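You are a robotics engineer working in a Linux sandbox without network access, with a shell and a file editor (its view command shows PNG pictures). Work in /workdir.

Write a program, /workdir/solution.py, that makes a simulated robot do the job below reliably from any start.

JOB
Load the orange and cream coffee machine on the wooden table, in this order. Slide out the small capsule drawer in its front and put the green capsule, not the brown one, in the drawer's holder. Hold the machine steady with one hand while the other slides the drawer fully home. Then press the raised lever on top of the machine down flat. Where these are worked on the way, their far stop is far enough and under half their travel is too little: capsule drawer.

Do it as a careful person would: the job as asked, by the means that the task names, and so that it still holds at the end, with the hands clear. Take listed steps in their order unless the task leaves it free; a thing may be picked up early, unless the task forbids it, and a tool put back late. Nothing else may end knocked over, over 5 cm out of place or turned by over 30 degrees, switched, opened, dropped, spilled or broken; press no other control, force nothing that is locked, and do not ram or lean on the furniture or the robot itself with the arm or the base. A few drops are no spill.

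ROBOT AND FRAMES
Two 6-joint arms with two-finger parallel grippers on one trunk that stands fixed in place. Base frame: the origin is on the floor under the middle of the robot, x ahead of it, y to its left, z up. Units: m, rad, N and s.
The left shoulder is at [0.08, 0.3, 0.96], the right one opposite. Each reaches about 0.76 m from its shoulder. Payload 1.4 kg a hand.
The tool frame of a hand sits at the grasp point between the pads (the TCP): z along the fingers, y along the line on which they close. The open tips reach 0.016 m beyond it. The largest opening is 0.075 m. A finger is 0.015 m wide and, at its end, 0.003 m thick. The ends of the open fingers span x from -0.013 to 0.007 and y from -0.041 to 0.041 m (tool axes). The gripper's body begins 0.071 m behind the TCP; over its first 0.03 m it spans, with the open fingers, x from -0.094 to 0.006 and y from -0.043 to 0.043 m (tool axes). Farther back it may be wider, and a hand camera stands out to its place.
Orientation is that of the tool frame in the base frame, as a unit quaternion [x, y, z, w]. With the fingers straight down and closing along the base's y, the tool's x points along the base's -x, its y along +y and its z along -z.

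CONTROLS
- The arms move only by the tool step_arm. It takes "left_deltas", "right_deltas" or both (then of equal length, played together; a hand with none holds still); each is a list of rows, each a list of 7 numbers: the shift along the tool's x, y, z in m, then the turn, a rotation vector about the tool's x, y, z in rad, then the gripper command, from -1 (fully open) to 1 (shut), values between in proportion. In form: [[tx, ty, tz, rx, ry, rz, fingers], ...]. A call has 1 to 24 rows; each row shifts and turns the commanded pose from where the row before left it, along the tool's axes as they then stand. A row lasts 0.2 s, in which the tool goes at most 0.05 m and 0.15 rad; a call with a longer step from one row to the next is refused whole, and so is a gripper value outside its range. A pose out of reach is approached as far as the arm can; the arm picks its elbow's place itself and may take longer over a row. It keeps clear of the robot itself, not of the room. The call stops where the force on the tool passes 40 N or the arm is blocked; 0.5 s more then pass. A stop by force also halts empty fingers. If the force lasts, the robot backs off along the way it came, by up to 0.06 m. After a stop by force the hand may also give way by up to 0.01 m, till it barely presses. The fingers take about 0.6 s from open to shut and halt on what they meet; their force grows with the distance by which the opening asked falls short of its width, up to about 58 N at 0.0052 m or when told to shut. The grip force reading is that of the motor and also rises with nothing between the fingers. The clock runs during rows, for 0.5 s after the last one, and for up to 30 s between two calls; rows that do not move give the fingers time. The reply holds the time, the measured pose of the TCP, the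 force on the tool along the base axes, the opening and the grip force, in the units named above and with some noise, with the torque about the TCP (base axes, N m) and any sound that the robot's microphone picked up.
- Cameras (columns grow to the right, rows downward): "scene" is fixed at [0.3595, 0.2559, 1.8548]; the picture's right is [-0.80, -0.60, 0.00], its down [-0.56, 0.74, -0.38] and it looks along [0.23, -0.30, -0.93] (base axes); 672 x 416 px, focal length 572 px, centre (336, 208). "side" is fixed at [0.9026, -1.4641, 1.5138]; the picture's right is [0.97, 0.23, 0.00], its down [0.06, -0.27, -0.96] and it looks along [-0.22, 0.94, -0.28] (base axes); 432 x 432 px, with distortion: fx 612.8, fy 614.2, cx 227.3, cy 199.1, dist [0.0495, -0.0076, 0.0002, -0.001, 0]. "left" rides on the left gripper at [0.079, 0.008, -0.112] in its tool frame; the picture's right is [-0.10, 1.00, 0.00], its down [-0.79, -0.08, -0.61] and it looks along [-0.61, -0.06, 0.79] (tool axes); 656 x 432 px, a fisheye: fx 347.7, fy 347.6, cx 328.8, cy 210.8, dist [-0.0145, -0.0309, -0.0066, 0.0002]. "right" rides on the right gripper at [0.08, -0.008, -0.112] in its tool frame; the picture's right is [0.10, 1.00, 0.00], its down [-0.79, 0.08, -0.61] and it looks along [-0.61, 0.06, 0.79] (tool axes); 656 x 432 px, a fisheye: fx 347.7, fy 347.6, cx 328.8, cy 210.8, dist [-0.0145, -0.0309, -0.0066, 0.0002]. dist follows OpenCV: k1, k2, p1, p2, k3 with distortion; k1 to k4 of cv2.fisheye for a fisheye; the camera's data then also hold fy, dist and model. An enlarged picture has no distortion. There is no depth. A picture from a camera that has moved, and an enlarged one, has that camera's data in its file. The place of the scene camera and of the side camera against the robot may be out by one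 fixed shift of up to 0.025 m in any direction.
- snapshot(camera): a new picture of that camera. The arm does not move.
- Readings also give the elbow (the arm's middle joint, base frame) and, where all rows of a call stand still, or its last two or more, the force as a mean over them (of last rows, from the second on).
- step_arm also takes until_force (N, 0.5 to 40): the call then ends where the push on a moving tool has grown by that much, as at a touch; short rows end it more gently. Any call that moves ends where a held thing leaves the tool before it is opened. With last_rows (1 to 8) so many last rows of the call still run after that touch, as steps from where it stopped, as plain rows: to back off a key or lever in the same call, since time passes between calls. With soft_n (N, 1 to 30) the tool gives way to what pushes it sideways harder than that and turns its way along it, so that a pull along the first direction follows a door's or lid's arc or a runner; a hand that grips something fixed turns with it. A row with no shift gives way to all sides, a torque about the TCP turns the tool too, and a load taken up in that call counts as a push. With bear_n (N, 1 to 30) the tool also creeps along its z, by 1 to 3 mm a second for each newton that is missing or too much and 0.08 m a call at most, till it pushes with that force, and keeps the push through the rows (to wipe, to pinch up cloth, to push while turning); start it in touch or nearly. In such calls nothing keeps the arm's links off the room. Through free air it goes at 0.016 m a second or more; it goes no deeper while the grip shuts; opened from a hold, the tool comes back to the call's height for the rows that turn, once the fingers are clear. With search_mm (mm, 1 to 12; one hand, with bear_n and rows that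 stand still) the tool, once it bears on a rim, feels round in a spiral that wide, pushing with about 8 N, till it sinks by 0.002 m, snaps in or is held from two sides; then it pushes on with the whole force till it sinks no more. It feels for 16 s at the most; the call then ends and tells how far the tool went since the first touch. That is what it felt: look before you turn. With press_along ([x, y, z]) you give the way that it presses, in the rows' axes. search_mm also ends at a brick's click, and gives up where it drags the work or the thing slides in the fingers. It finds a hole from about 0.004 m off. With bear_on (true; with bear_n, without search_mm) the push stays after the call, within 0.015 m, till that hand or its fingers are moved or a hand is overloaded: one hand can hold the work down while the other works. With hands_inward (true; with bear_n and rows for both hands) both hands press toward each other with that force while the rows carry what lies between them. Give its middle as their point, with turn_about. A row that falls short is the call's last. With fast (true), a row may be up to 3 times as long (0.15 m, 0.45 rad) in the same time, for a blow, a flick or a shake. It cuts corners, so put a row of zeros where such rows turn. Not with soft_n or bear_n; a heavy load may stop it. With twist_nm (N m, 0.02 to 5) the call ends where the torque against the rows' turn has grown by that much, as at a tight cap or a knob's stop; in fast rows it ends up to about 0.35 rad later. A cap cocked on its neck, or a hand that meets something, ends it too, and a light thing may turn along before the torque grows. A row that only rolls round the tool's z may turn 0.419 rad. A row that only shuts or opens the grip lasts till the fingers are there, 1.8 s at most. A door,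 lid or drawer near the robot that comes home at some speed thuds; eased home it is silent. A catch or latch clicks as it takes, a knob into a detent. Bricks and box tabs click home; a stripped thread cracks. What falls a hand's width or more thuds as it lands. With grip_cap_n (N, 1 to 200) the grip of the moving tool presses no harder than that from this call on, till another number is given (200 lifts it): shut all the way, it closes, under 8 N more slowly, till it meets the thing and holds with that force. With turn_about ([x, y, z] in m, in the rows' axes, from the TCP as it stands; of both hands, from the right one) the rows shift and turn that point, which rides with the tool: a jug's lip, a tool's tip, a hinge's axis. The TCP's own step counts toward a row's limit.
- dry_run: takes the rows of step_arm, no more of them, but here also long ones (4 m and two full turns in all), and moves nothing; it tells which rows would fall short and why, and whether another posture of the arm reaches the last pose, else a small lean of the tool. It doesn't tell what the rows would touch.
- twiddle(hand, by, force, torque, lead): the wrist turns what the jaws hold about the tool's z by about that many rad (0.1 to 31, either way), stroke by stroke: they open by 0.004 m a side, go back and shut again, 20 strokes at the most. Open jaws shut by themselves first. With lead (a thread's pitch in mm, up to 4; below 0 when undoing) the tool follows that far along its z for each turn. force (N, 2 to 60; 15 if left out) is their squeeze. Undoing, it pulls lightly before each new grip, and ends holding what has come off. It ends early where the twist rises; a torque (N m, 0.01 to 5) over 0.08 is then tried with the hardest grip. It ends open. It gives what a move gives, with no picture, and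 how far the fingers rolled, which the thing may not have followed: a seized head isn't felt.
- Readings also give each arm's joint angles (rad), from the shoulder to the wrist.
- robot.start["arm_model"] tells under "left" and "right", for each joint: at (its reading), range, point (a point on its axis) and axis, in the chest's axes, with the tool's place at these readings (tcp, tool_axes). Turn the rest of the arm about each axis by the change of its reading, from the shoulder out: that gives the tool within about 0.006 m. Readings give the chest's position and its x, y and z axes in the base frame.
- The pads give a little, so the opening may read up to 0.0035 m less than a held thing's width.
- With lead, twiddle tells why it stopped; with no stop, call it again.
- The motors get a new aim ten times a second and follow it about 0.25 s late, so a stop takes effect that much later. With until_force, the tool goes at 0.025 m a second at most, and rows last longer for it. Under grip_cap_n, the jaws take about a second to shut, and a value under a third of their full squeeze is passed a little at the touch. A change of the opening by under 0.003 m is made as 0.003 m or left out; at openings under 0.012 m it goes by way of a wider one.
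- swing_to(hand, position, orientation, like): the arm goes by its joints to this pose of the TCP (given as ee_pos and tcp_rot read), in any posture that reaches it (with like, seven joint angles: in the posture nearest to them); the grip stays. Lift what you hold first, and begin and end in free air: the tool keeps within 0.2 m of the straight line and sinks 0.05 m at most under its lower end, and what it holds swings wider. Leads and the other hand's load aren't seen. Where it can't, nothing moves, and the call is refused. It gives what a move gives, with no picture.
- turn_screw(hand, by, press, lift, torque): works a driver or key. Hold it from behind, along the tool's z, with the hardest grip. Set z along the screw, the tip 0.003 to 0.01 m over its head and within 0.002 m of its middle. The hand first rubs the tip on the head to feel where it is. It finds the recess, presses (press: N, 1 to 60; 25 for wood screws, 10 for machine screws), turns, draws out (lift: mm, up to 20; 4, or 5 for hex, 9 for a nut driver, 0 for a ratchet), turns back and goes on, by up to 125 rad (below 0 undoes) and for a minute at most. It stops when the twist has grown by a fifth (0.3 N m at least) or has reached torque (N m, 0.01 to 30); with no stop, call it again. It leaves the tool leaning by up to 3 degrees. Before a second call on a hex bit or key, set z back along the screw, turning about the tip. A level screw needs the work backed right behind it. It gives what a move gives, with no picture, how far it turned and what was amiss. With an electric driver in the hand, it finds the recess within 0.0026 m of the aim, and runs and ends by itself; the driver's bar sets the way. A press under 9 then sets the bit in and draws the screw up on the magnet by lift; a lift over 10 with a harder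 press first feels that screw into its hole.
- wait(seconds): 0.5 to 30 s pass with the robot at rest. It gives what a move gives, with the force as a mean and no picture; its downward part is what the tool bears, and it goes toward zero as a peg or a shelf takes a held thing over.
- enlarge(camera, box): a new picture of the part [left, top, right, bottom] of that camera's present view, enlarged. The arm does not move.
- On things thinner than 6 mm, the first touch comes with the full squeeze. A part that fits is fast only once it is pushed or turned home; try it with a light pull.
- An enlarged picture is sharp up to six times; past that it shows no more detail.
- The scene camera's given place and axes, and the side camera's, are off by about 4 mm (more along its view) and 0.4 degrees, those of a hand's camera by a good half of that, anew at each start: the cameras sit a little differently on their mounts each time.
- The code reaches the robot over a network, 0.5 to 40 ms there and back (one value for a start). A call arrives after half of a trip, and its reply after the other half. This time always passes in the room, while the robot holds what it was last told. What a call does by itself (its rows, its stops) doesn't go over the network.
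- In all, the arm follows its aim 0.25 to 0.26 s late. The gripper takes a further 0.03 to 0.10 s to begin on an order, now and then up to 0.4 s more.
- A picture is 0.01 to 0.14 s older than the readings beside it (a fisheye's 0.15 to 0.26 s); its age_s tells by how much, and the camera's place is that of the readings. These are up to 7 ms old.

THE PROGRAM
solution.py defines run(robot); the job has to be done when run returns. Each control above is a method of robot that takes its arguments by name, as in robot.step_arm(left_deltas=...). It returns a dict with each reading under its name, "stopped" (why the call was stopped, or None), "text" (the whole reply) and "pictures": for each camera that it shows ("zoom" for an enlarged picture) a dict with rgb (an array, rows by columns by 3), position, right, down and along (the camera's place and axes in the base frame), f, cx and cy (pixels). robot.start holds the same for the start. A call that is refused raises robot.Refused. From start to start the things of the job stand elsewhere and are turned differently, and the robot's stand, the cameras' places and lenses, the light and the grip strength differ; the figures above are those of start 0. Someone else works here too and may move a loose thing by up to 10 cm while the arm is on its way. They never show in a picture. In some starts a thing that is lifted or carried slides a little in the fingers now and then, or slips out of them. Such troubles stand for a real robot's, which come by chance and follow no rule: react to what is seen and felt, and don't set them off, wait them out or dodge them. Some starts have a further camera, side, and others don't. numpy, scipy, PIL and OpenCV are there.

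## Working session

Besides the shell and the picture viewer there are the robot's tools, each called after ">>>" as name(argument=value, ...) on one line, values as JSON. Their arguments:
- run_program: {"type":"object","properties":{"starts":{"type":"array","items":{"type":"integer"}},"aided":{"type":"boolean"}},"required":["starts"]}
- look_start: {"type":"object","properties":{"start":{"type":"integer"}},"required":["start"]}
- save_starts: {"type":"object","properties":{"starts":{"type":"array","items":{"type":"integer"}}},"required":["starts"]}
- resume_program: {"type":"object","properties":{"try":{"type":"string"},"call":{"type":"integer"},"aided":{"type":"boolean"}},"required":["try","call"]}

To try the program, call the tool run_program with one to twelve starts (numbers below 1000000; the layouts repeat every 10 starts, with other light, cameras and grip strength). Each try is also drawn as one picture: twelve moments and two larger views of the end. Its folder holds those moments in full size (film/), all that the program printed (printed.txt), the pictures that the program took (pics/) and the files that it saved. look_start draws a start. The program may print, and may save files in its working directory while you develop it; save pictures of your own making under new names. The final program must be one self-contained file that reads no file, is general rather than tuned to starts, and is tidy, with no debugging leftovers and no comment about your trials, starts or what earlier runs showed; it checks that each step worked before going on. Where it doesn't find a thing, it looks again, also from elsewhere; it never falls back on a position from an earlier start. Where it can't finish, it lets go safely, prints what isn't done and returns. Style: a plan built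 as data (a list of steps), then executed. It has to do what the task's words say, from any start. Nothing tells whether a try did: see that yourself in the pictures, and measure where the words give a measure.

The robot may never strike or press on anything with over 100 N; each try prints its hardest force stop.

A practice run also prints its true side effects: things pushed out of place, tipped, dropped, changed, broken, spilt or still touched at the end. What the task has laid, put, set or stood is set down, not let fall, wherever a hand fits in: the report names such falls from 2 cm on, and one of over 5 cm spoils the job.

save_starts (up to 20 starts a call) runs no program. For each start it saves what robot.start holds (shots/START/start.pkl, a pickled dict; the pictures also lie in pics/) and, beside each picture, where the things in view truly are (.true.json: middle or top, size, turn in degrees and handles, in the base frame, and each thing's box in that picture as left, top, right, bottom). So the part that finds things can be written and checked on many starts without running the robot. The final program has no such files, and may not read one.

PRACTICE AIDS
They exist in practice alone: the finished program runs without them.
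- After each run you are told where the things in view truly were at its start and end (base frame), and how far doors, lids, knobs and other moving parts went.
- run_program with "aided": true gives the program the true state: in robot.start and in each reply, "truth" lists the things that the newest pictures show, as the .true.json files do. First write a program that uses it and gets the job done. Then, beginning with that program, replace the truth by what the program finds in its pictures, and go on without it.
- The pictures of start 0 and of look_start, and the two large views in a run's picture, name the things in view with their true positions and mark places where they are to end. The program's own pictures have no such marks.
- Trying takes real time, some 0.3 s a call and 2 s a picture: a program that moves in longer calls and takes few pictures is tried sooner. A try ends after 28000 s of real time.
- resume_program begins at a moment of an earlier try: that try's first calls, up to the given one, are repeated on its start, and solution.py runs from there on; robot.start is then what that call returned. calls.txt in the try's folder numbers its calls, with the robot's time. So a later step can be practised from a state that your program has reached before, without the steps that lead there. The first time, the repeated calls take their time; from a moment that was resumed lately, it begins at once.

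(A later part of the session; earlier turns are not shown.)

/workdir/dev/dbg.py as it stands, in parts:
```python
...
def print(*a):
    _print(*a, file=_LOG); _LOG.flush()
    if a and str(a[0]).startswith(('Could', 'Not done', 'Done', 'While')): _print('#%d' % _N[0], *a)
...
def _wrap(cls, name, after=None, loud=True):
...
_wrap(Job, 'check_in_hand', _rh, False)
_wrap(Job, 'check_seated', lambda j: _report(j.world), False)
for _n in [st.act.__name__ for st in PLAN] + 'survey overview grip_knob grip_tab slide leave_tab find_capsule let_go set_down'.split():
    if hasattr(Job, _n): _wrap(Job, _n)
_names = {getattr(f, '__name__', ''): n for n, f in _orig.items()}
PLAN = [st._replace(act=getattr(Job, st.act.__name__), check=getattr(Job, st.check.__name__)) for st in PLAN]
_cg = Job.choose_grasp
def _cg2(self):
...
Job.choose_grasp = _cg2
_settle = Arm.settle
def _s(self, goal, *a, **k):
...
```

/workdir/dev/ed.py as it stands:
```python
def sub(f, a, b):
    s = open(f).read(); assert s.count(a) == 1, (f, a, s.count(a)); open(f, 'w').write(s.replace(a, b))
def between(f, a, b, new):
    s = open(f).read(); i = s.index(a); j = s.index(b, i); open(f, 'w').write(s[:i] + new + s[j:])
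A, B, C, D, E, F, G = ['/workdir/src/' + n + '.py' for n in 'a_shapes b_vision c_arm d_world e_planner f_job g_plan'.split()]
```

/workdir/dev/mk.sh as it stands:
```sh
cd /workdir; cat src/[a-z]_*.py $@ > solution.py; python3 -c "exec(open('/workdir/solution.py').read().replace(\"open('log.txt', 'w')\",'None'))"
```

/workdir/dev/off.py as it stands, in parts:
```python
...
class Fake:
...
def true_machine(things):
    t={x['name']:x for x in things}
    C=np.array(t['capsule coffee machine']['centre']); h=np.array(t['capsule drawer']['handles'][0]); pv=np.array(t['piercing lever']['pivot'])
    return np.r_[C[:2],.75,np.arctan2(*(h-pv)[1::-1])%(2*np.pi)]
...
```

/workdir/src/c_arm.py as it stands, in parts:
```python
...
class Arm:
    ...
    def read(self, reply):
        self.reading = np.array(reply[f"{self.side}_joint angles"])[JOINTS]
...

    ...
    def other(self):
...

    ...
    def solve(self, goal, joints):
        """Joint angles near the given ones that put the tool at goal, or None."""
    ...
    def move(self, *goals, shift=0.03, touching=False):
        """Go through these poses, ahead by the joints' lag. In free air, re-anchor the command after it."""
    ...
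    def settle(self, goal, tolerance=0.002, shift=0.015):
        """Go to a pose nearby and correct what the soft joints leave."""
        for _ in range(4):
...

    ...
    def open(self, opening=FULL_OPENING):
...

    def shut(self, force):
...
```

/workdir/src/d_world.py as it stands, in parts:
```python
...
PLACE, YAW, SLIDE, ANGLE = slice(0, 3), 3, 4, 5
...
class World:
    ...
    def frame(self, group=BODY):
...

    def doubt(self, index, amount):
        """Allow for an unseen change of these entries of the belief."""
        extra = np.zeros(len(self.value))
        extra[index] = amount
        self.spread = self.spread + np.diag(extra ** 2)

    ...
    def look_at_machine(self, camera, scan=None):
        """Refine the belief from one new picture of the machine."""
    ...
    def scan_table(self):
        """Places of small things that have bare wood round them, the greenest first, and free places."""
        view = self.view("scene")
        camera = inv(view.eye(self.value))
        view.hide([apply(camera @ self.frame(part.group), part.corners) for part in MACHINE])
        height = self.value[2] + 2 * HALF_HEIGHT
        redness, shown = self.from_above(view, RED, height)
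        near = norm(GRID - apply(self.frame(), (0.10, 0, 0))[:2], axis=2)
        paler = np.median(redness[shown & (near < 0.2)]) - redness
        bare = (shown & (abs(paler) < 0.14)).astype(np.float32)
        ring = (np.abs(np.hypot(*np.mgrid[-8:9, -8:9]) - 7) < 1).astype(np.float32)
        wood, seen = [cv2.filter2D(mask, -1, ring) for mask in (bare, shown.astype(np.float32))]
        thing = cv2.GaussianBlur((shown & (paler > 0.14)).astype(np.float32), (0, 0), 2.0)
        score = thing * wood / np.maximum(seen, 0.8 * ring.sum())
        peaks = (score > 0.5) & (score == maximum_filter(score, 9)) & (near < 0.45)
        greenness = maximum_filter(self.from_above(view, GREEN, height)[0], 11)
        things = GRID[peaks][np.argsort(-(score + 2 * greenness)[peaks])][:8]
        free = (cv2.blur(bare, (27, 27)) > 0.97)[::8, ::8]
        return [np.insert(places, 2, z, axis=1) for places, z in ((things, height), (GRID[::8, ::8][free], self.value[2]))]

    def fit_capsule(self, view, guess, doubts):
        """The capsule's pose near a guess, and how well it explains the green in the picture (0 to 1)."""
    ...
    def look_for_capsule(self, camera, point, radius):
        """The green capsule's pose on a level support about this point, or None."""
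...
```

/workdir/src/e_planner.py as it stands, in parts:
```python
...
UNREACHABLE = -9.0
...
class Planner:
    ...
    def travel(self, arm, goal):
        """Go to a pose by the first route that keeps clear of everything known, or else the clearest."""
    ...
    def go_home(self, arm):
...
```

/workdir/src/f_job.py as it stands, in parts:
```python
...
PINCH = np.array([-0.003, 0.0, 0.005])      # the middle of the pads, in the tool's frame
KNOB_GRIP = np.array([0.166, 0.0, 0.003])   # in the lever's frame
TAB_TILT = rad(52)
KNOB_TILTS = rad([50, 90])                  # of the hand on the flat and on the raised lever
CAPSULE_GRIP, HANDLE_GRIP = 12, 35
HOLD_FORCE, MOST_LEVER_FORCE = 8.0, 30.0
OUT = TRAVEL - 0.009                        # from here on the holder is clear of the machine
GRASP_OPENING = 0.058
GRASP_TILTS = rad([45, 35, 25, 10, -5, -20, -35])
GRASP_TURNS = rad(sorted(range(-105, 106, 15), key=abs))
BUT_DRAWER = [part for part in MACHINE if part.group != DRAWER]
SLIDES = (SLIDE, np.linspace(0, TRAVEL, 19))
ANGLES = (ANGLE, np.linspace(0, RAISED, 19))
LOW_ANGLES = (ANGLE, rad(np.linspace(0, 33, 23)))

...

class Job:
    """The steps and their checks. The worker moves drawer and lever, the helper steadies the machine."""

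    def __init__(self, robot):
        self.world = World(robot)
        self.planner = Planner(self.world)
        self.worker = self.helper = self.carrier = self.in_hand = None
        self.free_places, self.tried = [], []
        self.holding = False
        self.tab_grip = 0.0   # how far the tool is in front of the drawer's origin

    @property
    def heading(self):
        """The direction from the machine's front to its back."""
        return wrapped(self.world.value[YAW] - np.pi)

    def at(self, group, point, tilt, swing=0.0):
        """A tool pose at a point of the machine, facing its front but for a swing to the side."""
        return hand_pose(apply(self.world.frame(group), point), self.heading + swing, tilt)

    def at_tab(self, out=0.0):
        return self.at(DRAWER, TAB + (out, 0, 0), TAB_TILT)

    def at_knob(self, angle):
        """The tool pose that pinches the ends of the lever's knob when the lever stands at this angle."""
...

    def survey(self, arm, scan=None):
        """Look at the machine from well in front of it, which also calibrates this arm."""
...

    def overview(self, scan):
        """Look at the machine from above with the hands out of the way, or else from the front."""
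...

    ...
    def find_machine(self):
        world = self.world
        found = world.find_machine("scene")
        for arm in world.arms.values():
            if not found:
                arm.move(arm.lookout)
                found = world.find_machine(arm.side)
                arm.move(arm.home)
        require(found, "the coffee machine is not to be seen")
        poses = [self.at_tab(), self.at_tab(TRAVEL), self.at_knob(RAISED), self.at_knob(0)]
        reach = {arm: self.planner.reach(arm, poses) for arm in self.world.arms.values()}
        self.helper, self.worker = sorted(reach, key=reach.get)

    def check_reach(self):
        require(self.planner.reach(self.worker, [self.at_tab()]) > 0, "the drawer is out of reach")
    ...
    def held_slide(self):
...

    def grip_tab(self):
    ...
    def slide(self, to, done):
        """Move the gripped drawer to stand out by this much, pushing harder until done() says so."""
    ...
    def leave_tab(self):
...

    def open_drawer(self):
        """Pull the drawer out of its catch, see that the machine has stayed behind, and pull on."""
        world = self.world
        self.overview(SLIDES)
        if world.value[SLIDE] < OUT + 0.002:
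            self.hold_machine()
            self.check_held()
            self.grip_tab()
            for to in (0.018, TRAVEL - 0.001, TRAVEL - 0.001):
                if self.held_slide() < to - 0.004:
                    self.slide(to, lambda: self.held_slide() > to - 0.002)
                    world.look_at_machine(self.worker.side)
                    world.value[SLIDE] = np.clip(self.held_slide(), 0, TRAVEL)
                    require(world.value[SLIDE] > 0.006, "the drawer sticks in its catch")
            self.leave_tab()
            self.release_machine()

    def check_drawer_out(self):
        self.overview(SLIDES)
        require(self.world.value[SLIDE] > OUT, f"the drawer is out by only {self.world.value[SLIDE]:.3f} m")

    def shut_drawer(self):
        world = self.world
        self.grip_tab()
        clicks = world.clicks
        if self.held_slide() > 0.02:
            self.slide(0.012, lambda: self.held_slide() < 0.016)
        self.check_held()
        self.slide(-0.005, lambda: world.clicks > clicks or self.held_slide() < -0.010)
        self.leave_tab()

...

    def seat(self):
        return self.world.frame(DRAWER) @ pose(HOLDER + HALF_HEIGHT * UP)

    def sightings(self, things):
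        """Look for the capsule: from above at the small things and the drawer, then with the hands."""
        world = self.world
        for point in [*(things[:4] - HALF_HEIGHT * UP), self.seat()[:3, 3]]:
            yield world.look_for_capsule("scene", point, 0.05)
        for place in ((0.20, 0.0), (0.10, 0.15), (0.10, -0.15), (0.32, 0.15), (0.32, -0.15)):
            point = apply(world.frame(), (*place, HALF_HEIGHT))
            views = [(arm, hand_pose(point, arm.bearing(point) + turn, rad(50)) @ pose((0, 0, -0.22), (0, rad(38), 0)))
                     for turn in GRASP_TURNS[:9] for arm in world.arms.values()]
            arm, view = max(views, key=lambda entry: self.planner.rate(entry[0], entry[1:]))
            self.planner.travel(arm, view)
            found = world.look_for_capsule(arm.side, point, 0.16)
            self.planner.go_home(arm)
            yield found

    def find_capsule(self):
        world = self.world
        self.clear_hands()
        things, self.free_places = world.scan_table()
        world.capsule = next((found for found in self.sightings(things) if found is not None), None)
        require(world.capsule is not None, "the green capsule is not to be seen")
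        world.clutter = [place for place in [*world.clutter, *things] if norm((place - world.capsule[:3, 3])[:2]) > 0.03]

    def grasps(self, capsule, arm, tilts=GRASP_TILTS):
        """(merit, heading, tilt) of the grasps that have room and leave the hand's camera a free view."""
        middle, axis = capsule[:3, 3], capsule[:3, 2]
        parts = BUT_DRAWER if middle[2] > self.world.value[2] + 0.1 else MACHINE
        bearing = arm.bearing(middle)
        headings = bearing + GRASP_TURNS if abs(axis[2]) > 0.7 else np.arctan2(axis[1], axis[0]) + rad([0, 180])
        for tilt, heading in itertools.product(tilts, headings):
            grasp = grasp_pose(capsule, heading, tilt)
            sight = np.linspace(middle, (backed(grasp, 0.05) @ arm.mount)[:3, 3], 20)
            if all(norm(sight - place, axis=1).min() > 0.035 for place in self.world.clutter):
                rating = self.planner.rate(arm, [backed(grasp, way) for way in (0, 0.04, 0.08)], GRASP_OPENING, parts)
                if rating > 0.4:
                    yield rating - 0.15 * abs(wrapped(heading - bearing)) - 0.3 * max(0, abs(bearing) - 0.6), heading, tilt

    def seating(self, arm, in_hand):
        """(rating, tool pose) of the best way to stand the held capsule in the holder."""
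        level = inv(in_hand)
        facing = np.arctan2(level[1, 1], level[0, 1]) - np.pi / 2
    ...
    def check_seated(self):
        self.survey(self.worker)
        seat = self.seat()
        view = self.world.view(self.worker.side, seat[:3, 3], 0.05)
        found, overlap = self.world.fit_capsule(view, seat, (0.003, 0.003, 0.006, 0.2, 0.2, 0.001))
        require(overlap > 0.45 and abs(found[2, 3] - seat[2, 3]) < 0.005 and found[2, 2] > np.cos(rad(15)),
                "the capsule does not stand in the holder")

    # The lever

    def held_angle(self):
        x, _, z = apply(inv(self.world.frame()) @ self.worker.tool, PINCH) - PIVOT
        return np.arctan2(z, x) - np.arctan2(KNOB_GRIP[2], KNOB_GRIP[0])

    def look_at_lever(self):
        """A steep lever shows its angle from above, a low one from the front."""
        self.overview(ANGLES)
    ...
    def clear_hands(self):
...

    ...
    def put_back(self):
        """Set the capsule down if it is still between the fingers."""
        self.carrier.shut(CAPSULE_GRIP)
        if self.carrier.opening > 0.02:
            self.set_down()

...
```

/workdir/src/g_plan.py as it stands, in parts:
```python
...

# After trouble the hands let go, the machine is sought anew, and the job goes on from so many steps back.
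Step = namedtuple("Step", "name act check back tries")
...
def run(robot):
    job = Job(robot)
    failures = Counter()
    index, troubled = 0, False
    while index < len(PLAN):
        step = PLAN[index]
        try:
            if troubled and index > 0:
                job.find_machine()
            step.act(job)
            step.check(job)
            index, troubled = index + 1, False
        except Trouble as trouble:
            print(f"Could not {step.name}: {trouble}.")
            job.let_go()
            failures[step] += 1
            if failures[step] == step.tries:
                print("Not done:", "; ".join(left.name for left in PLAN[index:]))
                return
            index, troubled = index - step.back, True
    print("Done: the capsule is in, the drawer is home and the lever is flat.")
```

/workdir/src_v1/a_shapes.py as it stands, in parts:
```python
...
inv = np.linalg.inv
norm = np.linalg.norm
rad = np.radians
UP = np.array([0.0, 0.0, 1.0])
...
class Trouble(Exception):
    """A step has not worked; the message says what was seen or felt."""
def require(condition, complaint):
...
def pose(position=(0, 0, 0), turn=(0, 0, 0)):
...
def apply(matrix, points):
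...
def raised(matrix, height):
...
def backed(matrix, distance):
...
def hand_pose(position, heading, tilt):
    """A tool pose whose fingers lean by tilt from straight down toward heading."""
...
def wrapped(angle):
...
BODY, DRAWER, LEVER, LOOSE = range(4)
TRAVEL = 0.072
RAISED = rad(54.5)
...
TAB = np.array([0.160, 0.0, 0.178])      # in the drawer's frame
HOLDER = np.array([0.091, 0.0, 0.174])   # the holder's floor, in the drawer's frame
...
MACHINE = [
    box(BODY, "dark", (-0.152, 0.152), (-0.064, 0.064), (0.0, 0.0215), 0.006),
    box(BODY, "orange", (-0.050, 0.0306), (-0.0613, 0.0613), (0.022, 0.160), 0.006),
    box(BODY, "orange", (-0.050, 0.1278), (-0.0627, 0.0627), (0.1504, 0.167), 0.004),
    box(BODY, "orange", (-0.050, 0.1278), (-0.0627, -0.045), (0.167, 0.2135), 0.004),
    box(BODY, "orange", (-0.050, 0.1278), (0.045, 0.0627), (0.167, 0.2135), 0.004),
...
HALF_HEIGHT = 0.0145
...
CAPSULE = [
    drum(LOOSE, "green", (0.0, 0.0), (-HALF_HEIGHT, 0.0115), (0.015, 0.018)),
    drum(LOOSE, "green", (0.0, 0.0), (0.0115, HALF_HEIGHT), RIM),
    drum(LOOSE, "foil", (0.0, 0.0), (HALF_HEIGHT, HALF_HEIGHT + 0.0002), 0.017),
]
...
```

```bash
cd /workdir && cp -r src src_v2 && cat > src/e_qhandling.py <<'EOF'


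PINCH = np.array([-0.003, 0.0, 0.005])   # the middle of the pads, in the tool's frame
GRASP_OPENING = 0.058
GRASP_TILTS = rad([45, 35, 25, 12, 0, -12, -24, -35])
GRASP_TURNS = rad(sorted(range(-105, 106, 15), key=abs))
LYING = rad(78)                          # of a lying capsule's axis from upright
BUT_DRAWER = [part for part in MACHINE if part.group != DRAWER]

# The heading of a grasp counts from the axis of a lying capsule, else from the base's x.
Grasp = namedtuple("Grasp", "arm heading tilt")


def lies(capsule):
    return abs(capsule[2, 2]) < 0.7


def facing(capsule):
    return np.arctan2(capsule[1, 2], capsule[0, 2]) if lies(capsule) else 0.0


def lean_of(in_hand):
    """The tilt of the hand at which the held capsule is upright."""
    return np.arctan2(-in_hand[0, 2], -in_hand[2, 2])


class Handling:
    """Plans how the capsule gets to the holder: directly, or by way of a place on the table."""

    def __init__(self, world, planner, arms, free_places):
        self.world, self.planner, self.arms = world, planner, arms
        self.places = self.handy(free_places)
        self.seatable, self.takeable = {}, {}
        self.tried = []

    def handy(self, places):
        """Some of these places, spread out, that are near a shoulder and away from the drawer."""
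        tab, chosen = apply(self.world.frame(DRAWER), TAB), []

        def effort(place):
            reach = min(abs(norm((place - arm.pivots[1])[:2]) - 0.33) for arm in self.arms)
            return reach + max(0.0, 0.2 - norm((place - tab)[:2]))

        for place in sorted(places, key=effort):
            if all(norm(place - other) > 0.06 for other in chosen):
                chosen.append(place)
        return chosen[:8]

    def seat(self):
        return self.world.frame(DRAWER) @ pose(HOLDER + HALF_HEIGHT * UP)

    def in_drawer(self, capsule):
        return norm(capsule[:3, 3] - self.seat()[:3, 3]) < 0.06

    def pinch(self, capsule, grasp):
        """The tool pose of a grasp: at the rim if the capsule is upright, else near its middle."""
        axis = capsule[:3, 2]
        if axis[2] > 0.7:
            offset = 0.0125 * axis
        else:
            offset = 0.006 * abs(np.cos(grasp.heading)) * axis + 0.004 * UP if lies(capsule) else 0.008 * UP
            offset = offset + 0.006 * self.in_drawer(capsule) * UP
        return hand_pose(capsule[:3, 3] + offset, facing(capsule) + grasp.heading, grasp.tilt) @ pose(-PINCH)

    def held(self, capsule, grasp):
        """The capsule's pose in the tool's frame, once the fingers have turned it square to themselves."""
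        if lies(capsule):
            grasp = grasp._replace(heading=np.round(grasp.heading / rad(90)) * rad(90))
        return inv(self.pinch(capsule, grasp)) @ capsule

    def grasps(self, capsule):
        """All grasps with their demerits, those that strain the wrist least first."""
        options = []
        for arm in self.arms:
            bearing = arm.bearing(capsule[:3, 3])
            headings = [(bearing + turn, 0.0) for turn in GRASP_TURNS]
            if lies(capsule):
                headings = [(rad(square + askew), abs(askew) / 60) for square in (0, 90, 180, 270)
                            for askew in (0, -20, 20)]
            for (heading, demerit), tilt in itertools.product(headings, GRASP_TILTS):
                turn = abs(wrapped(facing(capsule) + heading - bearing))
                demerit += 0.15 * turn + 0.3 * max(0, abs(bearing) - 0.6) + 0.1 * self.arms.index(arm)
                demerit += 0.2 * sum(old.arm is arm and abs(wrapped(heading - old.heading)) < 0.4 for old in self.tried)
                if turn < rad(125):
                    options.append((demerit, Grasp(arm, heading, tilt)))
        return sorted(options, key=lambda option: option[0])

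    def rate(self, capsule, grasp):
        """The rating of a grasp and the way to it; below 0 if something would hide the capsule from the hand."""
        tool = self.pinch(capsule, grasp)
        sight = np.linspace(capsule[:3, 3], (backed(tool, 0.05) @ grasp.arm.mount)[:3, 3], 20)
        if any(norm(sight - place, axis=1).min() < 0.035 for place in self.world.clutter):
            return -1.0
        parts = BUT_DRAWER if self.in_drawer(capsule) else MACHINE
        return self.planner.rate(grasp.arm, [backed(tool, way) for way in (0, 0.04, 0.08)], GRASP_OPENING, parts)

    def seating(self, arm, in_hand):
        """(rating, tool pose) of the best way to stand the held capsule in the holder."""
        lean, level = lean_of(in_hand), inv(in_hand)
        if abs(in_hand[1, 2]) > 0.5 or not rad(20) < lean < rad(98):
            return UNREACHABLE, None
        level = pose(turn=(np.pi / 2 - np.arctan2(level[1, 1], level[0, 1])) * UP) @ level
        level = pose(turn=(0, max(0.0, lean - rad(80)), 0)) @ level
        options = []
        for swing in rad(np.arange(-50, 51, 10)):
            tool = pose(self.seat()[:3, 3], (self.world.heading + swing) * UP) @ level
            rating = self.planner.rate(arm, [tool, raised(tool, 0.06)], GRASP_OPENING, BUT_DRAWER)
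            options.append((rating - 0.2 * abs(swing), tool))
        return max(options, key=lambda option: option[0])

    def direct_grasps(self, capsule, least):
        """(merit, grasp) of the grasps, rated at least so well, with which the capsule can be seated."""
        for demerit, grasp in self.grasps(capsule):
            in_hand = self.held(capsule, grasp)
            key = (grasp.arm, round(lean_of(in_hand), 1), abs(in_hand[1, 2]) > 0.5)
            if key not in self.seatable:
                self.seatable[key] = self.seating(grasp.arm, in_hand)[0]
            if self.seatable[key] > 0.3 and (rating := self.rate(capsule, grasp)) > least:
                yield rating + self.seatable[key] - demerit - 0.5 * abs(key[1] - rad(45)), grasp

    def can_be_taken(self, index, angle, heading):
        """Whether a capsule at one of the places, its axis at this angle toward heading, has a direct grasp."""
        key = (index, angle, round(wrapped(heading) / rad(15)) if angle else 0)
        if key not in self.takeable:
            capsule = pose(self.places[index] + 0.016 * UP, key[2] * rad(15) * UP) @ pose(turn=(0, angle, 0))
            self.takeable[key] = any(merit > 0.9 for merit, _ in self.direct_grasps(capsule, 0.5))
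        return self.takeable[key]

    def setting_down(self, arm, in_hand):
        """(demerit, tool pose) that leaves the held capsule on the table, fit for a direct grasp; or None."""
        options = []
        for tilt, angle in itertools.product(GRASP_TILTS, (0.0, LYING)):
            slant = abs(np.arccos((hand_pose((0, 0, 0), 0.0, tilt) @ in_hand)[2, 2]) - angle)
            if slant < rad(26):
                options.append((0.5 * angle + slant, tilt, angle))
        for (demerit, tilt, angle), turn, (index, place) in itertools.product(
                sorted(options)[:4], GRASP_TURNS, enumerate(self.places)):
            tool = hand_pose((0, 0, 0), arm.bearing(place) + turn, tilt)
            corners = apply(tool @ in_hand, np.vstack([part.corners for part in CAPSULE]))
            tool[:3, 3] = place + 0.002 * UP - (*corners.mean(0)[:2], corners[:, 2].min())
            if (self.can_be_taken(index, angle, facing(tool @ in_hand))
                    and self.planner.rate(arm, [tool, backed(tool, 0.06)], GRASP_OPENING) > 0.4):
                return demerit, tool
        return None

    def indirect_grasps(self, capsule, least):
        """(merit, grasp) of the grasps with which the capsule can be righted or moved to a better place."""
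        kinds = set()
        for demerit, grasp in self.grasps(capsule):
            in_hand = self.held(capsule, grasp)
            kind = (grasp.arm, *np.round(in_hand[:3, 2], 1))
            if kind not in kinds and (rating := self.rate(capsule, grasp)) > least:
                kinds.add(kind)
                if setting := self.setting_down(grasp.arm, in_hand):
                    yield rating - demerit - setting[0], grasp

    def choose(self, capsule):
        """The best grasp: a direct one if there is any, and a cramped one only if there is no other."""
        for least, kind in itertools.product((0.4, 0.0), (self.direct_grasps, self.indirect_grasps)):
            if options := list(kind(capsule, least)):
                self.tried.append(max(options, key=lambda option: option[0])[1])
                return self.tried[-1]
        raise Trouble("there is no room to take the capsule")
EOF
python3 - <<'EOF'
exec(open('/workdir/dev/ed.py').read())
sub(D, '''    def doubt(self''', '''    @property
    def heading(self):
        """The direction from the machine's front to its back."""
        return wrapped(self.value[YAW] - np.pi)

    def doubt(self''')
sub(D, '(cv2.blur(bare, (27, 27)) > 0.97)', '(cv2.blur(bare, (23, 23)) > 0.97)')
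between(F, 'PINCH = ', 'class Job', '''KNOB_GRIP = np.array([0.166, 0.0, 0.003])   # in the lever's frame
TAB_TILT = rad(52)
KNOB_TILTS = rad([50, 90])                  # of the hand on the flat and on the raised lever
CAPSULE_GRIP, HANDLE_GRIP = 12, 35
HOLD_FORCE, MOST_LEVER_FORCE = 8.0, 30.0
OUT = TRAVEL - 0.009                        # from here on the holder is clear of the machine
SLIDES = (SLIDE, np.linspace(0, TRAVEL, 19))
ANGLES = (ANGLE, np.linspace(0, RAISED, 19))
LOW_ANGLES = (ANGLE, rad(np.linspace(0, 33, 23)))
SEARCH_PLACES = [(0.22, 0.0), (0.32, 0.15), (0.32, -0.15), (0.10, 0.17), (0.10, -0.17)]   # in the machine's frame


''')
between(F, '        self.worker = self.helper = self.carrier', '    def at(self', '''        self.worker = self.helper = self.carrier = self.handling = None
        self.in_hand = self.taken_at = None   # the capsule in the tool's frame, and the tool when it took it
        self.holding = self.loaded = False
        self.tab_grip = 0.0                   # how far the tool is in front of the drawer's origin

''')
sub(F, 'self.heading + swing, tilt)\n\n    def at_tab', 'self.world.heading + swing, tilt)\n\n    def at_tab')
between(F, '    def open_drawer(', '    def check_drawer_out', '''    def drawer_is_out(self):
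        return self.world.value[SLIDE] > OUT

    def open_drawer(self):
        """Pull the drawer out of its catch, see that the machine has stayed behind, and pull on."""
        world = self.world
        self.grip_tab()
        for to in (0.018, TRAVEL - 0.001, TRAVEL - 0.001):
            if self.held_slide() < to - 0.004:
                self.slide(to, lambda: self.held_slide() > to - 0.002)
                world.look_at_machine(self.worker.side)
                world.value[SLIDE] = np.clip(self.held_slide(), 0, TRAVEL)
                require(world.value[SLIDE] > 0.006, "the drawer sticks in its catch")
        self.leave_tab()

    def check_drawer_pulled(self):
        require(self.drawer_is_out(), f"the drawer is out by only {self.world.value[SLIDE]:.3f} m")

''')
between(F, '    def check_drawer_out', '    def shut_drawer', '''    def check_drawer_out(self):
        self.overview(SLIDES)
        self.check_drawer_pulled()

''')
sub(F, '''        self.helper, self.worker = sorted(reach, key=reach.get)
''', '''        self.helper, self.worker = sorted(reach, key=reach.get)
        self.overview(SLIDES)
''')
between(F, '    def seat(self)', '    # The lever', '''    def sightings(self, things):
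        """Look for the capsule: from above at the small things and round the machine, then with the hands."""
        world = self.world
        points = [apply(world.frame(), (*place, HALF_HEIGHT)) for place in SEARCH_PLACES]
        for point in [*(things[:4] - HALF_HEIGHT * UP), self.handling.seat()[:3, 3]]:
            yield world.look_for_capsule("scene", point, 0.05)
        for point in points:
            yield world.look_for_capsule("scene", point, 0.12)
        for point in points:
            views = [(arm, hand_pose(point, arm.bearing(point) + turn, rad(50)) @ pose((0, 0, -0.22), (0, rad(38), 0)))
                     for turn in GRASP_TURNS[:9] for arm in world.arms.values()]
            arm, view = max(views, key=lambda entry: self.planner.rate(entry[0], entry[1:]))
            self.planner.travel(arm, view)
            found = world.look_for_capsule(arm.side, point, 0.16)
            self.planner.go_home(arm)
            yield found

    def find_capsule(self):
        world, tried = self.world, self.handling.tried if self.handling else []
        self.clear_hands()
        things, free_places = world.scan_table()
        self.handling = Handling(world, self.planner, [self.worker, self.helper], free_places)
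        self.handling.tried = tried
        world.capsule = next((found for found in self.sightings(things) if found is not None), None)
        require(world.capsule is not None, "the green capsule is not to be seen")
        world.clutter = [place for place in things if norm((place - world.capsule[:3, 3])[:2]) > 0.03]

    def check_found(self):
        """A capsule that has fallen into the holder and stands well there may stay."""
        self.loaded = self.handling.in_drawer(self.world.capsule) and self.stands_in_holder()

    def capsule_is_in(self):
        return self.loaded

    def approach(self, grasp):
        """Close in on the capsule, looking as the hand goes; tells whether it lay as expected."""
        world, arm = self.world, grasp.arm
        for distance in (0.08, 0.05, 0.03):
            expected = world.capsule
            self.planner.travel(arm, backed(self.handling.pinch(expected, grasp), distance))
            if self.handling.in_drawer(expected):
                world.look_at_machine(arm.side)
                continue
            world.capsule = world.look_for_capsule(arm.side, expected[:3, 3], distance + 0.02)
            require(world.capsule is not None, "the capsule is not seen where it was")
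            change = world.capsule - expected
            if norm(change[:3, 3]) > 0.3 * distance or norm(change[:3, 2]) > 0.4:
                return False
        return True

    def lift_capsule(self):
        world, arm = self.world, None
        for _ in range(5):
            grasp = self.handling.choose(world.capsule)
            if grasp.arm is not arm:
                arm = grasp.arm
                self.planner.go_home(arm.other)
                self.survey(arm)
                arm.open(GRASP_OPENING)
            if self.approach(grasp):
                arm.settle(self.handling.pinch(world.capsule, grasp), shift=0.01)
                arm.shut(CAPSULE_GRIP)
                self.check_opening(arm)
                self.handling.tried.clear()
                self.carrier, self.in_hand, self.taken_at = arm, self.handling.held(world.capsule, grasp), arm.tool
                arm.move(raised(arm.tool, 0.015), backed(raised(arm.tool, 0.015), 0.05), shift=0.012)
                return self.check_in_hand()
        raise Trouble("the capsule does not stay in its place")

    def set_down(self):
        """Set the held capsule on the table where it is easy to take, or else back where it was."""
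        arm = self.carrier
        setting = self.handling.setting_down(arm, self.in_hand)
        tool = setting[1] if setting else raised(self.taken_at, 0.002)
        self.planner.travel(arm, backed(raised(tool, 0.015), 0.03))
        arm.move(raised(tool, 0.012), tool, shift=0.006)
        arm.open(GRASP_OPENING)
        self.carrier = None
        arm.move(backed(arm.tool, 0.08), shift=0.015)
        arm.open()

    def take_capsule(self):
        """Pick the capsule up, after righting it or moving it on the table where that is needed."""
        for _ in range(5):
            self.lift_capsule()
            if self.handling.seating(self.carrier, self.in_hand)[0] > 0.2:
                return
            self.set_down()
            self.find_capsule()
        raise Trouble("the capsule can't be taken in a way that suits the holder")

    def check_opening(self, arm):
        require(0.024 < arm.opening < 0.043, f"the capsule is not in the fingers ({arm.opening:.3f} m open)")

    def check_in_hand(self):
        """Make sure that the capsule is in the fingers, and see how it sits there now."""
        arm, world = self.carrier, self.world
        self.check_opening(arm)
        view = world.view(arm.side, apply(arm.tool, self.in_hand[:3, 3]), 0.045, fingers=False)
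        guesses = [arm.tool @ pose(PINCH, (0, turn, 0)) @ pose(-PINCH) @ self.in_hand for turn in (0, -0.4, 0.4)]
        fits = [world.fit_capsule(view, guess, [0.005] * 3 + [0.15] * 3) for guess in guesses]
        found, overlap = max(fits, key=lambda result: result[1])
        require(overlap > 0.45, "the capsule is not seen in the fingers")
        self.in_hand = inv(arm.tool) @ found

    def seating_pose(self):
        rating, tool = self.handling.seating(self.carrier, self.in_hand)
        require(rating > 0, "the capsule has slid too far in the fingers")
        return tool

    def set_capsule(self):
        arm = self.carrier
        self.planner.travel(arm, raised(self.seating_pose(), 0.06))
        for height in (0.024, 0.019):
            self.check_in_hand()
            self.world.look_at_machine(arm.side)
            tool = self.seating_pose()
            arm.settle(raised(tool, height), shift=0.008)
        arm.move(raised(tool, 0.009), shift=0.005)
        arm.move(raised(tool, 0.003), shift=0.005)
        arm.open(GRASP_OPENING)
        self.carrier = None
        arm.move(raised(arm.tool, 0.04), shift=0.012)
        arm.open()

    def stands_in_holder(self):
        self.planner.go_home(self.helper)
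        self.survey(self.worker)
        seat = self.handling.seat()
        view = self.world.view(self.worker.side, seat[:3, 3], 0.05)
        found, overlap = self.world.fit_capsule(view, seat, (0.003, 0.003, 0.006, 0.2, 0.2, 0.001))
        return overlap > 0.45 and abs(found[2, 3] - seat[2, 3]) < 0.005 and found[2, 2] > np.cos(rad(15))

    def check_seated(self):
        require(self.stands_in_holder(), "the capsule does not stand in the holder")

''')
sub(F, '''        self.carrier.shut(CAPSULE_GRIP)
        if self.carrier.opening > 0.02:''', '''        self.carrier.shut(CAPSULE_GRIP)
        if self.carrier.opening > 0.024:''')
between(G, '# After trouble', 'def run', '''# A step is left out where `unless` holds. After trouble the hands let go, the machine is sought
# anew, and the job goes on from so many steps `back`.
Step = namedtuple("Step", "name act check back tries unless", defaults=[None])
PLAN = [
    Step("find the coffee machine", Job.find_machine, Job.check_reach, 0, 3),
    Step("steady the machine", Job.hold_machine, Job.check_held, 0, 4, Job.drawer_is_out),
    Step("slide the drawer out", Job.open_drawer, Job.check_drawer_pulled, 1, 3, Job.drawer_is_out),
    Step("take the hands off", Job.release_machine, Job.check_drawer_out, 2, 3),
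    Step("find the green capsule", Job.find_capsule, Job.check_found, 0, 3),
    Step("pick up the green capsule", Job.take_capsule, Job.check_in_hand, 4, 8, Job.capsule_is_in),
    Step("put the capsule in the holder", Job.set_capsule, Job.check_seated, 5, 6, Job.capsule_is_in),
    Step("hold the machine steady", Job.hold_machine, Job.check_held, 0, 4),
    Step("slide the drawer home", Job.shut_drawer, Job.check_drawer_in, 1, 3),
    Step("let go of the machine", Job.release_machine, Job.check_drawer_home, 2, 3),
    Step("press the lever flat", Job.press_lever, Job.check_lever_flat, 0, 4),
    Step("take the hands clear", Job.clear_hands, Job.check_clear, 0, 3),
]


''')
sub(G, '''            step.act(job)
            step.check(job)
''', '''            if not (step.unless and step.unless(job)):
                step.act(job)
                step.check(job)
''')
X = '/workdir/dev/dbg.py'
between(X, '_cg = Job.choose_grasp', '_settle = ', '''_cg = Handling.choose
def _cg2(self, c):
    t = _time.process_time(); g = _cg(self, c); print('     grasp', g.arm.side, 'heading %.0f (%.0f) tilt %.0f lean %.0f cpu %.0f' % (np.degrees(g.heading), np.degrees(facing(c)), np.degrees(g.tilt), np.degrees(lean_of(self.held(c, g))), _time.process_time() - t), 'clutter', np.array(self.world.clutter).round(2).tolist()); return g
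Handling.choose = _cg2
''')
sub(X, "_wrap(Job, 'check_seated'", "_wrap(Job, 'stands_in_holder'")
sub(X, "leave_tab find_capsule let_go", "leave_tab let_go")
sub(X, "for _n in [st.act.__name__ for st in PLAN] +", "for _n in list({st.act.__name__ for st in PLAN}) +")
sub(X, "PLAN = [st._replace(act=getattr(Job, st.act.__name__), check=getattr(Job, st.check.__name__)) for st in PLAN]", "PLAN = [st._replace(act=getattr(Job, st.act.__name__), check=getattr(Job, st.check.__name__)) for st in PLAN]")
EOF
sh dev/mk.sh dev/dbg.py; ls shots | head -30 | paste -sd' '; nproc
cat > dev/t8.py <<'EOF'
exec(open('/workdir/dev/off.py').read())
import multiprocessing as mp
def one(st):
    R=Fake(st); j=Job(R); w=j.world; w.value[:4]=true_machine(R.things); w.value[SLIDE]=0.070
    for a in w.arms.values(): a.reading=a.solve(a.home,a.rest)
    w.value[SLIDE]=0; w.look_at_machine('scene'); things,free=w.scan_table(); w.value[SLIDE]=0.070
    caps=[np.array(t['centre']) for t in R.things if t['name']=='coffee capsule']
    green=min(caps,key=lambda c:-c[1]); w.clutter=[p for p in things if norm((p-green)[:2])>0.04]
    poses=[j.at_tab(),j.at_knob(RAISED),j.at_knob(0)]; reach={a:j.planner.reach(a,poses) for a in w.arms.values()}
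    arms=sorted(reach,key=reach.get)[::-1]
    H=Handling(w,j.planner,arms,free); rng=np.random.default_rng(st); out=[]
    for k in range(int(sys.argv[1])):
        while True:
            u,v=rng.uniform(0.17,0.36),rng.uniform(-0.2,0.2); p=apply(w.frame(),(u,v,0.016))
            if p[0]>0.29 and all(norm((p-c)[:2])>0.045 for c in w.clutter): break
        kind='ULLD'[k%4]; ang={'U':0,'L':LYING,'D':np.pi}[kind]
        c=pose(p,rng.uniform(0,6.28)*UP)@pose(turn=(0,ang,0)); t=time.process_time(); H.tried.clear()
        try:
            g=H.choose(c); res='d' if H.seating(g.arm,H.held(c,g))[0]>0.3 else 'i'
            if H.rate(c,g)<=0.4: res=res.upper()
        except Trouble: res='X'
        out.append((st,kind,res,u,v,np.degrees(wrapped(facing(c)-w.heading)),time.process_time()-t,len(H.places)))
    return out
if __name__=='__main__':
    res=sum(mp.Pool().map(one,range(10)),[]); pickle.dump(res,open('/tmp/t8.pkl','wb'))
    for kind in 'ULD': print(kind,Counter(r[2] for r in res if r[1]==kind),'cpu mean %.1f max %.1f'%(np.mean([r[6] for r in res if r[1]==kind]),max(r[6] for r in res if r[1]==kind)))
    print('places',{r[0]:r[7] for r in res})
    print(' '.join('%d%s(%d,%d%s)'%(r[0],r[1],100*r[3],100*r[4],',%d'%r[5] if r[1]=='L' else '') for r in res if r[2]=='X'))
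EOF
export OMP_NUM_THREADS=1 OPENBLAS_NUM_THREADS=1; time python3 dev/t8.py 16
```

```text
0 1 10 11 12 13 14 15 16 17 18 19 2 3 4 5 6 7 8 9
2
U Counter({'d': 37, 'X': 2, 'D': 1}) cpu mean 1.1 max 6.6
L Counter({'d': 44, 'i': 31, 'X': 3, 'I': 2}) cpu mean 1.7 max 14.2
D Counter({'i': 34, 'I': 5, 'X': 1}) cpu mean 3.7 max 13.1
places {0: 8, 1: 8, 2: 8, 3: 8, 4: 8, 5: 8, 6: 8, 7: 8, 8: 8, 9: 8}
1U(17,1) 4L(18,4,97) 4D(21,0) 6L(20,0,-104) 6U(19,-2) 9L(17,-2,-170)solution:964: RuntimeWarning: invalid value encountered in arccos
solution:964: RuntimeWarning: invalid value encountered in arccos

real	3m16.046s
user	5m39.312s
sys	0m0.586s
```

```bash
cd /workdir; ls; ls src dev runs | head -100; wc -l src/*.py; cat dev/mk.sh dev/ed.py dev/dbg.py dev/drop.py
```

```text
dev
pics
runs
shots
solution.py
src
src_v1
src_v2
start0
view
dev:
G.json
an.py
base.py
bundle.py
dbg.py
drop.py
ed.py
exp.py
exp1.py
exp2.py
exp3.py
fit.py
kin.py
m.py
mk.sh
mont.py
off.py
ov.py
reach.py
sum.py
t1.py
t2.py
t3.py
t4.py
t5.py
t6.py
t7.py
t8.py

runs:
002_start0
003_start1
004_start1
005_start6
006_start2
007_start13
007_start29
007_start6
008_start2
009_start0
009_start8
010_start7
011_start7
012_start8
013_start0
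013_start14
013_start3
014_start0
014_start14
014_start3
015_start0
015_start21
015_start35
015_start46
016_start46
017_start46
018_start0
018_start21
018_start46
018_start52
018_start64
018_start79
019_start108
019_start115
019_start21
019_start79
019_start83
019_start97
020_start121
020_start132
020_start143
020_start154

src:
a_shapes.py
b_vision.py
c_arm.py
d_world.py
e_planner.py
e_qhandling.py
f_job.py
g_plan.py
  188 src/a_shapes.py
  173 src/b_vision.py
  164 src/c_arm.py
  234 src/d_world.py
   72 src/e_planner.py
  163 src/e_qhandling.py
  402 src/f_job.py
   45 src/g_plan.py
 1441 total
cd /workdir; cat src/[a-z]_*.py $@ > solution.py; python3 -c "exec(open('/workdir/solution.py').read().replace(\"open('log.txt', 'w')\",'None'))"
def sub(f, a, b):
    s = open(f).read(); assert s.count(a) == 1, (f, a, s.count(a)); open(f, 'w').write(s.replace(a, b))
def between(f, a, b, new):
    s = open(f).read(); i = s.index(a); j = s.index(b, i); open(f, 'w').write(s[:i] + new + s[j:])
A, B, C, D, E, F, G = ['/workdir/src/' + n + '.py' for n in 'a_shapes b_vision c_arm d_world e_planner f_job g_plan'.split()]


# ======================= development instrumentation (not part of the final program)
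import time as _time, pickle as _pickle, traceback as _tb
np.set_printoptions(precision=3, suppress=True, linewidth=200)
_LOG = open('log.txt', 'w'); _W = {}; _N = [0]; _SAVE = []
_print = print
def print(*a):
    _print(*a, file=_LOG); _LOG.flush()
    if a and str(a[0]).startswith(('Could', 'Not done', 'Done', 'While')): _print('#%d' % _N[0], *a)
def _truth(r):
    T = r.get('truth')
    if not T: return ''
    out = ''
    for t in T:
        n = t['name']
        if n == 'capsule drawer': out += ' s=%.4f' % t['now']
        if n == 'piercing lever': out += ' lev=%.1f' % t['now']
        if n == 'capsule coffee machine': out += ' M=%s/%s/%s' % (t['centre'][:2], t['yaw'], t['tilt'])
        if n == 'coffee capsule': out += ' C=%s/%s' % (t['centre'], t['tilt'])
    return out
_call = World.call
def _c(self, name, **k):
    _W['w'] = self; _N[0] += 1
    r = _call(self, name, **k)
    if name == 'enlarge':
        _W['rgb'] = r['pictures']['zoom']; cv2.imwrite('p%03d.jpg' % _N[0], _W['rgb']['rgb'][..., ::-1])
        new = [x for x in _truth(r).replace(', ', ',').split() if x not in _W.get('seen', [])]; _W['seen'] = [x for x in _W.get('seen', []) if x[0] == 'C' or x[:2] not in [y[:2] for y in new]] + new
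        print('  #%d pic %s' % (_N[0], k['camera']), *new)
    else:
        for s in SIDES:
            if s + '_deltas' in k:
                a = self.arms[s]; m = inv(self.frame()) @ a.tool
                snd = [l for l in r['text'].splitlines() if any(x in l.lower() for x in ('sound', 'click', 'thud', 'hear', 'short', 'bear'))]
                print('  #%d t%.1f %s n%d %s uvz %s F(uvz) %s w %.4f %s %s' % (_N[0], r['time_s'], s[0], len(k[s + '_deltas']), {a_: b for a_, b in k.items() if 'deltas' not in a_ and a_ != 'press_along'} or '', (m[:3, 3] * 1e3).round(1), (a.force @ self.frame()[:3, :3]).round(1), a.opening, (r['stopped'] or '')[:70], snd or ''), *(['err', ((a.solve(a.aim, a.reading) - a.reading) * 1e3).round().astype(int)] if a.grip > 0 and a.solve(a.aim, a.reading) is not None and np.abs(a.solve(a.aim, a.reading) - a.reading).max() > 0.04 else []))
    return r
World.call = _c
_view = World.view
def _v(self, *a, **k):
    v = _view(self, *a, **k); v.pic = _W['rgb']; v.n = _N[0]; return v
World.view = _v
def _draw(view, parts, frames, name, groups=(0, 1, 2)):
    im = view.pic['rgb'].copy(); im[~view.free] = (im[~view.free] * 0.7 + [0, 0, 70]).astype(np.uint8)
    e = Drawing(view, parts, frames).outline(groups)
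    for p in e.pixel: cv2.circle(im, tuple(int(x) for x in p * 16), 18, (255, 0, 255), -1, cv2.LINE_AA, 4)
    cv2.imwrite('v%03d_%s.jpg' % (view.n, name), im[..., ::-1])
_fm = World.fit_machine
def _f(self, view, value, spread, search, scan=None, guess=None):
    r = _fm(self, view, value, spread, search, scan, guess)
    if guess is not None and r.matches <= view.top: return r
    view.top = r.matches
    fr = [inv(view.eye(r.value)) @ f for f in machine_frames(r.value)]
    P = np.array([0.16, 0, 0.18]); d = apply(inv(fr[0]), apply(inv(view.eye(value)) @ machine_frames(value)[0], P)) - P
    print('     machine' + (' RE' if guess is not None else ' ') + 'fit n %d share %.2f s %.4f lev %.1f corr %s' % (r.matches, r.share, r.value[SLIDE], np.degrees(r.value[ANGLE]), (d * 1e3).round(1)))
    _draw(view, MACHINE, fr, 'm'); _SAVE.append(('m', view.n, view.pic, np.packbits(view.free), fr, r.value))
    return r
World.fit_machine = _f
_fc = World.fit_capsule
def _g(self, view, guess, doubts):
    f, o = _fc(self, view, guess, doubts)
    if o > getattr(view, 'best', -1):
        view.second = getattr(view, 'best', -1); view.best = o; view.found = f
    else: view.second = max(view.second, o)
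    _W['cv'] = view
    return f, o
World.fit_capsule = _g
def _report(self):
    v = _W.pop('cv', None)
    if v is not None:
        fr = [inv(v.eye(self.value)) @ f for f in machine_frames(self.value) + [v.found]]
        print('     capsule overlap %.2f (next %.2f) xyz %s uvz %s axis %s' % (v.best, v.second, v.found[:3, 3], (apply(inv(self.frame()), v.found[:3, 3]) * 1e3).round(1), v.found[:3, 2] @ self.frame()[:3, :3]))
        _draw(v, CAPSULE + MACHINE, fr, 'c', [3]); _SAVE.append(('c', v.n, v.pic, np.packbits(v.free), fr, None))
_orig = dict(vars(Job))
def _wrap(cls, name, after=None, loud=True):
    f = getattr(cls, name)
    def g(self, *a, **k):
        if loud: print('>', name, *[getattr(x, 'side', '') for x in a])
        try: r = f(self, *a, **k)
        except Trouble as e:
            if loud: print('!!', name, e)
            raise
        finally:
            if after: after(self)
        return r
    setattr(cls, name, g)
_wrap(World, 'look_for_capsule', _report, False)
def _rh(self):
    _report(self.world)
    if self.in_hand is not None: print('     in hand', (self.in_hand[:3, 3] * 1e3).round(1), self.in_hand[:3, 2])
_wrap(Job, 'check_in_hand', _rh, False)
_wrap(Job, 'stands_in_holder', lambda j: _report(j.world), False)
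for _n in list({st.act.__name__ for st in PLAN}) + 'survey overview grip_knob grip_tab slide leave_tab let_go set_down'.split():
    if hasattr(Job, _n): _wrap(Job, _n)
_names = {getattr(f, '__name__', ''): n for n, f in _orig.items()}
PLAN = [st._replace(act=getattr(Job, st.act.__name__), check=getattr(Job, st.check.__name__)) for st in PLAN]
_cg = Handling.choose
def _cg2(self, c):
    t = _time.process_time(); g = _cg(self, c); print('     grasp', g.arm.side, 'heading %.0f (%.0f) tilt %.0f lean %.0f cpu %.0f' % (np.degrees(g.heading), np.degrees(facing(c)), np.degrees(g.tilt), np.degrees(lean_of(self.held(c, g))), _time.process_time() - t), 'clutter', np.array(self.world.clutter).round(2).tolist()); return g
Handling.choose = _cg2
_settle = Arm.settle
def _s(self, goal, *a, **k):
    m = _settle(self, goal, *a, **k); print('     settled', (difference(self.tool, goal)[:3] @ self.world.frame()[:3, :3] * 1e3).round(1)); return m
Arm.settle = _s
_run = run
def run(robot):
    t = _time.process_time()
    try: _run(robot)
    except Exception as e:
        print(_tb.format_exc()); _print('EXC', repr(e)[:200])
    w = _W['w']; print('belief', w.value, 'cpu %.0f' % (_time.process_time() - t))
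    _pickle.dump(_SAVE, open('fits.pkl', 'wb'))
# development only: drop the capsule once, part of the way to the holder
_sc = Job.set_capsule
_dropped = []
def set_capsule(self):
    if not _dropped:
        _dropped.append(1)
        arm = self.carrier
        rng = np.random.default_rng(int(abs(self.world.value[12:].sum()) * 1e7))
        share = rng.uniform(*DROP)
        goal = raised(self.seating(arm, self.in_hand)[1], 0.06); start = arm.tool
        via = nudged(start, difference(start, goal) * share)
        if self.planner.rate(arm, [via]) < 0.5: via = raised(start, 0.15 * share)
        self.planner.travel(arm, via)
        _print('drop at share %.2f height %.3f' % (share, arm.tool[2, 3] - 0.75))
        arm.open(0.045); arm.grip = 1.0
        raise Trouble('dropped on purpose')
    _sc(self)
PLAN = [st._replace(act=set_capsule) if st.name.startswith('put') else st for st in PLAN]
DROP = (0.1, 0.9)
```

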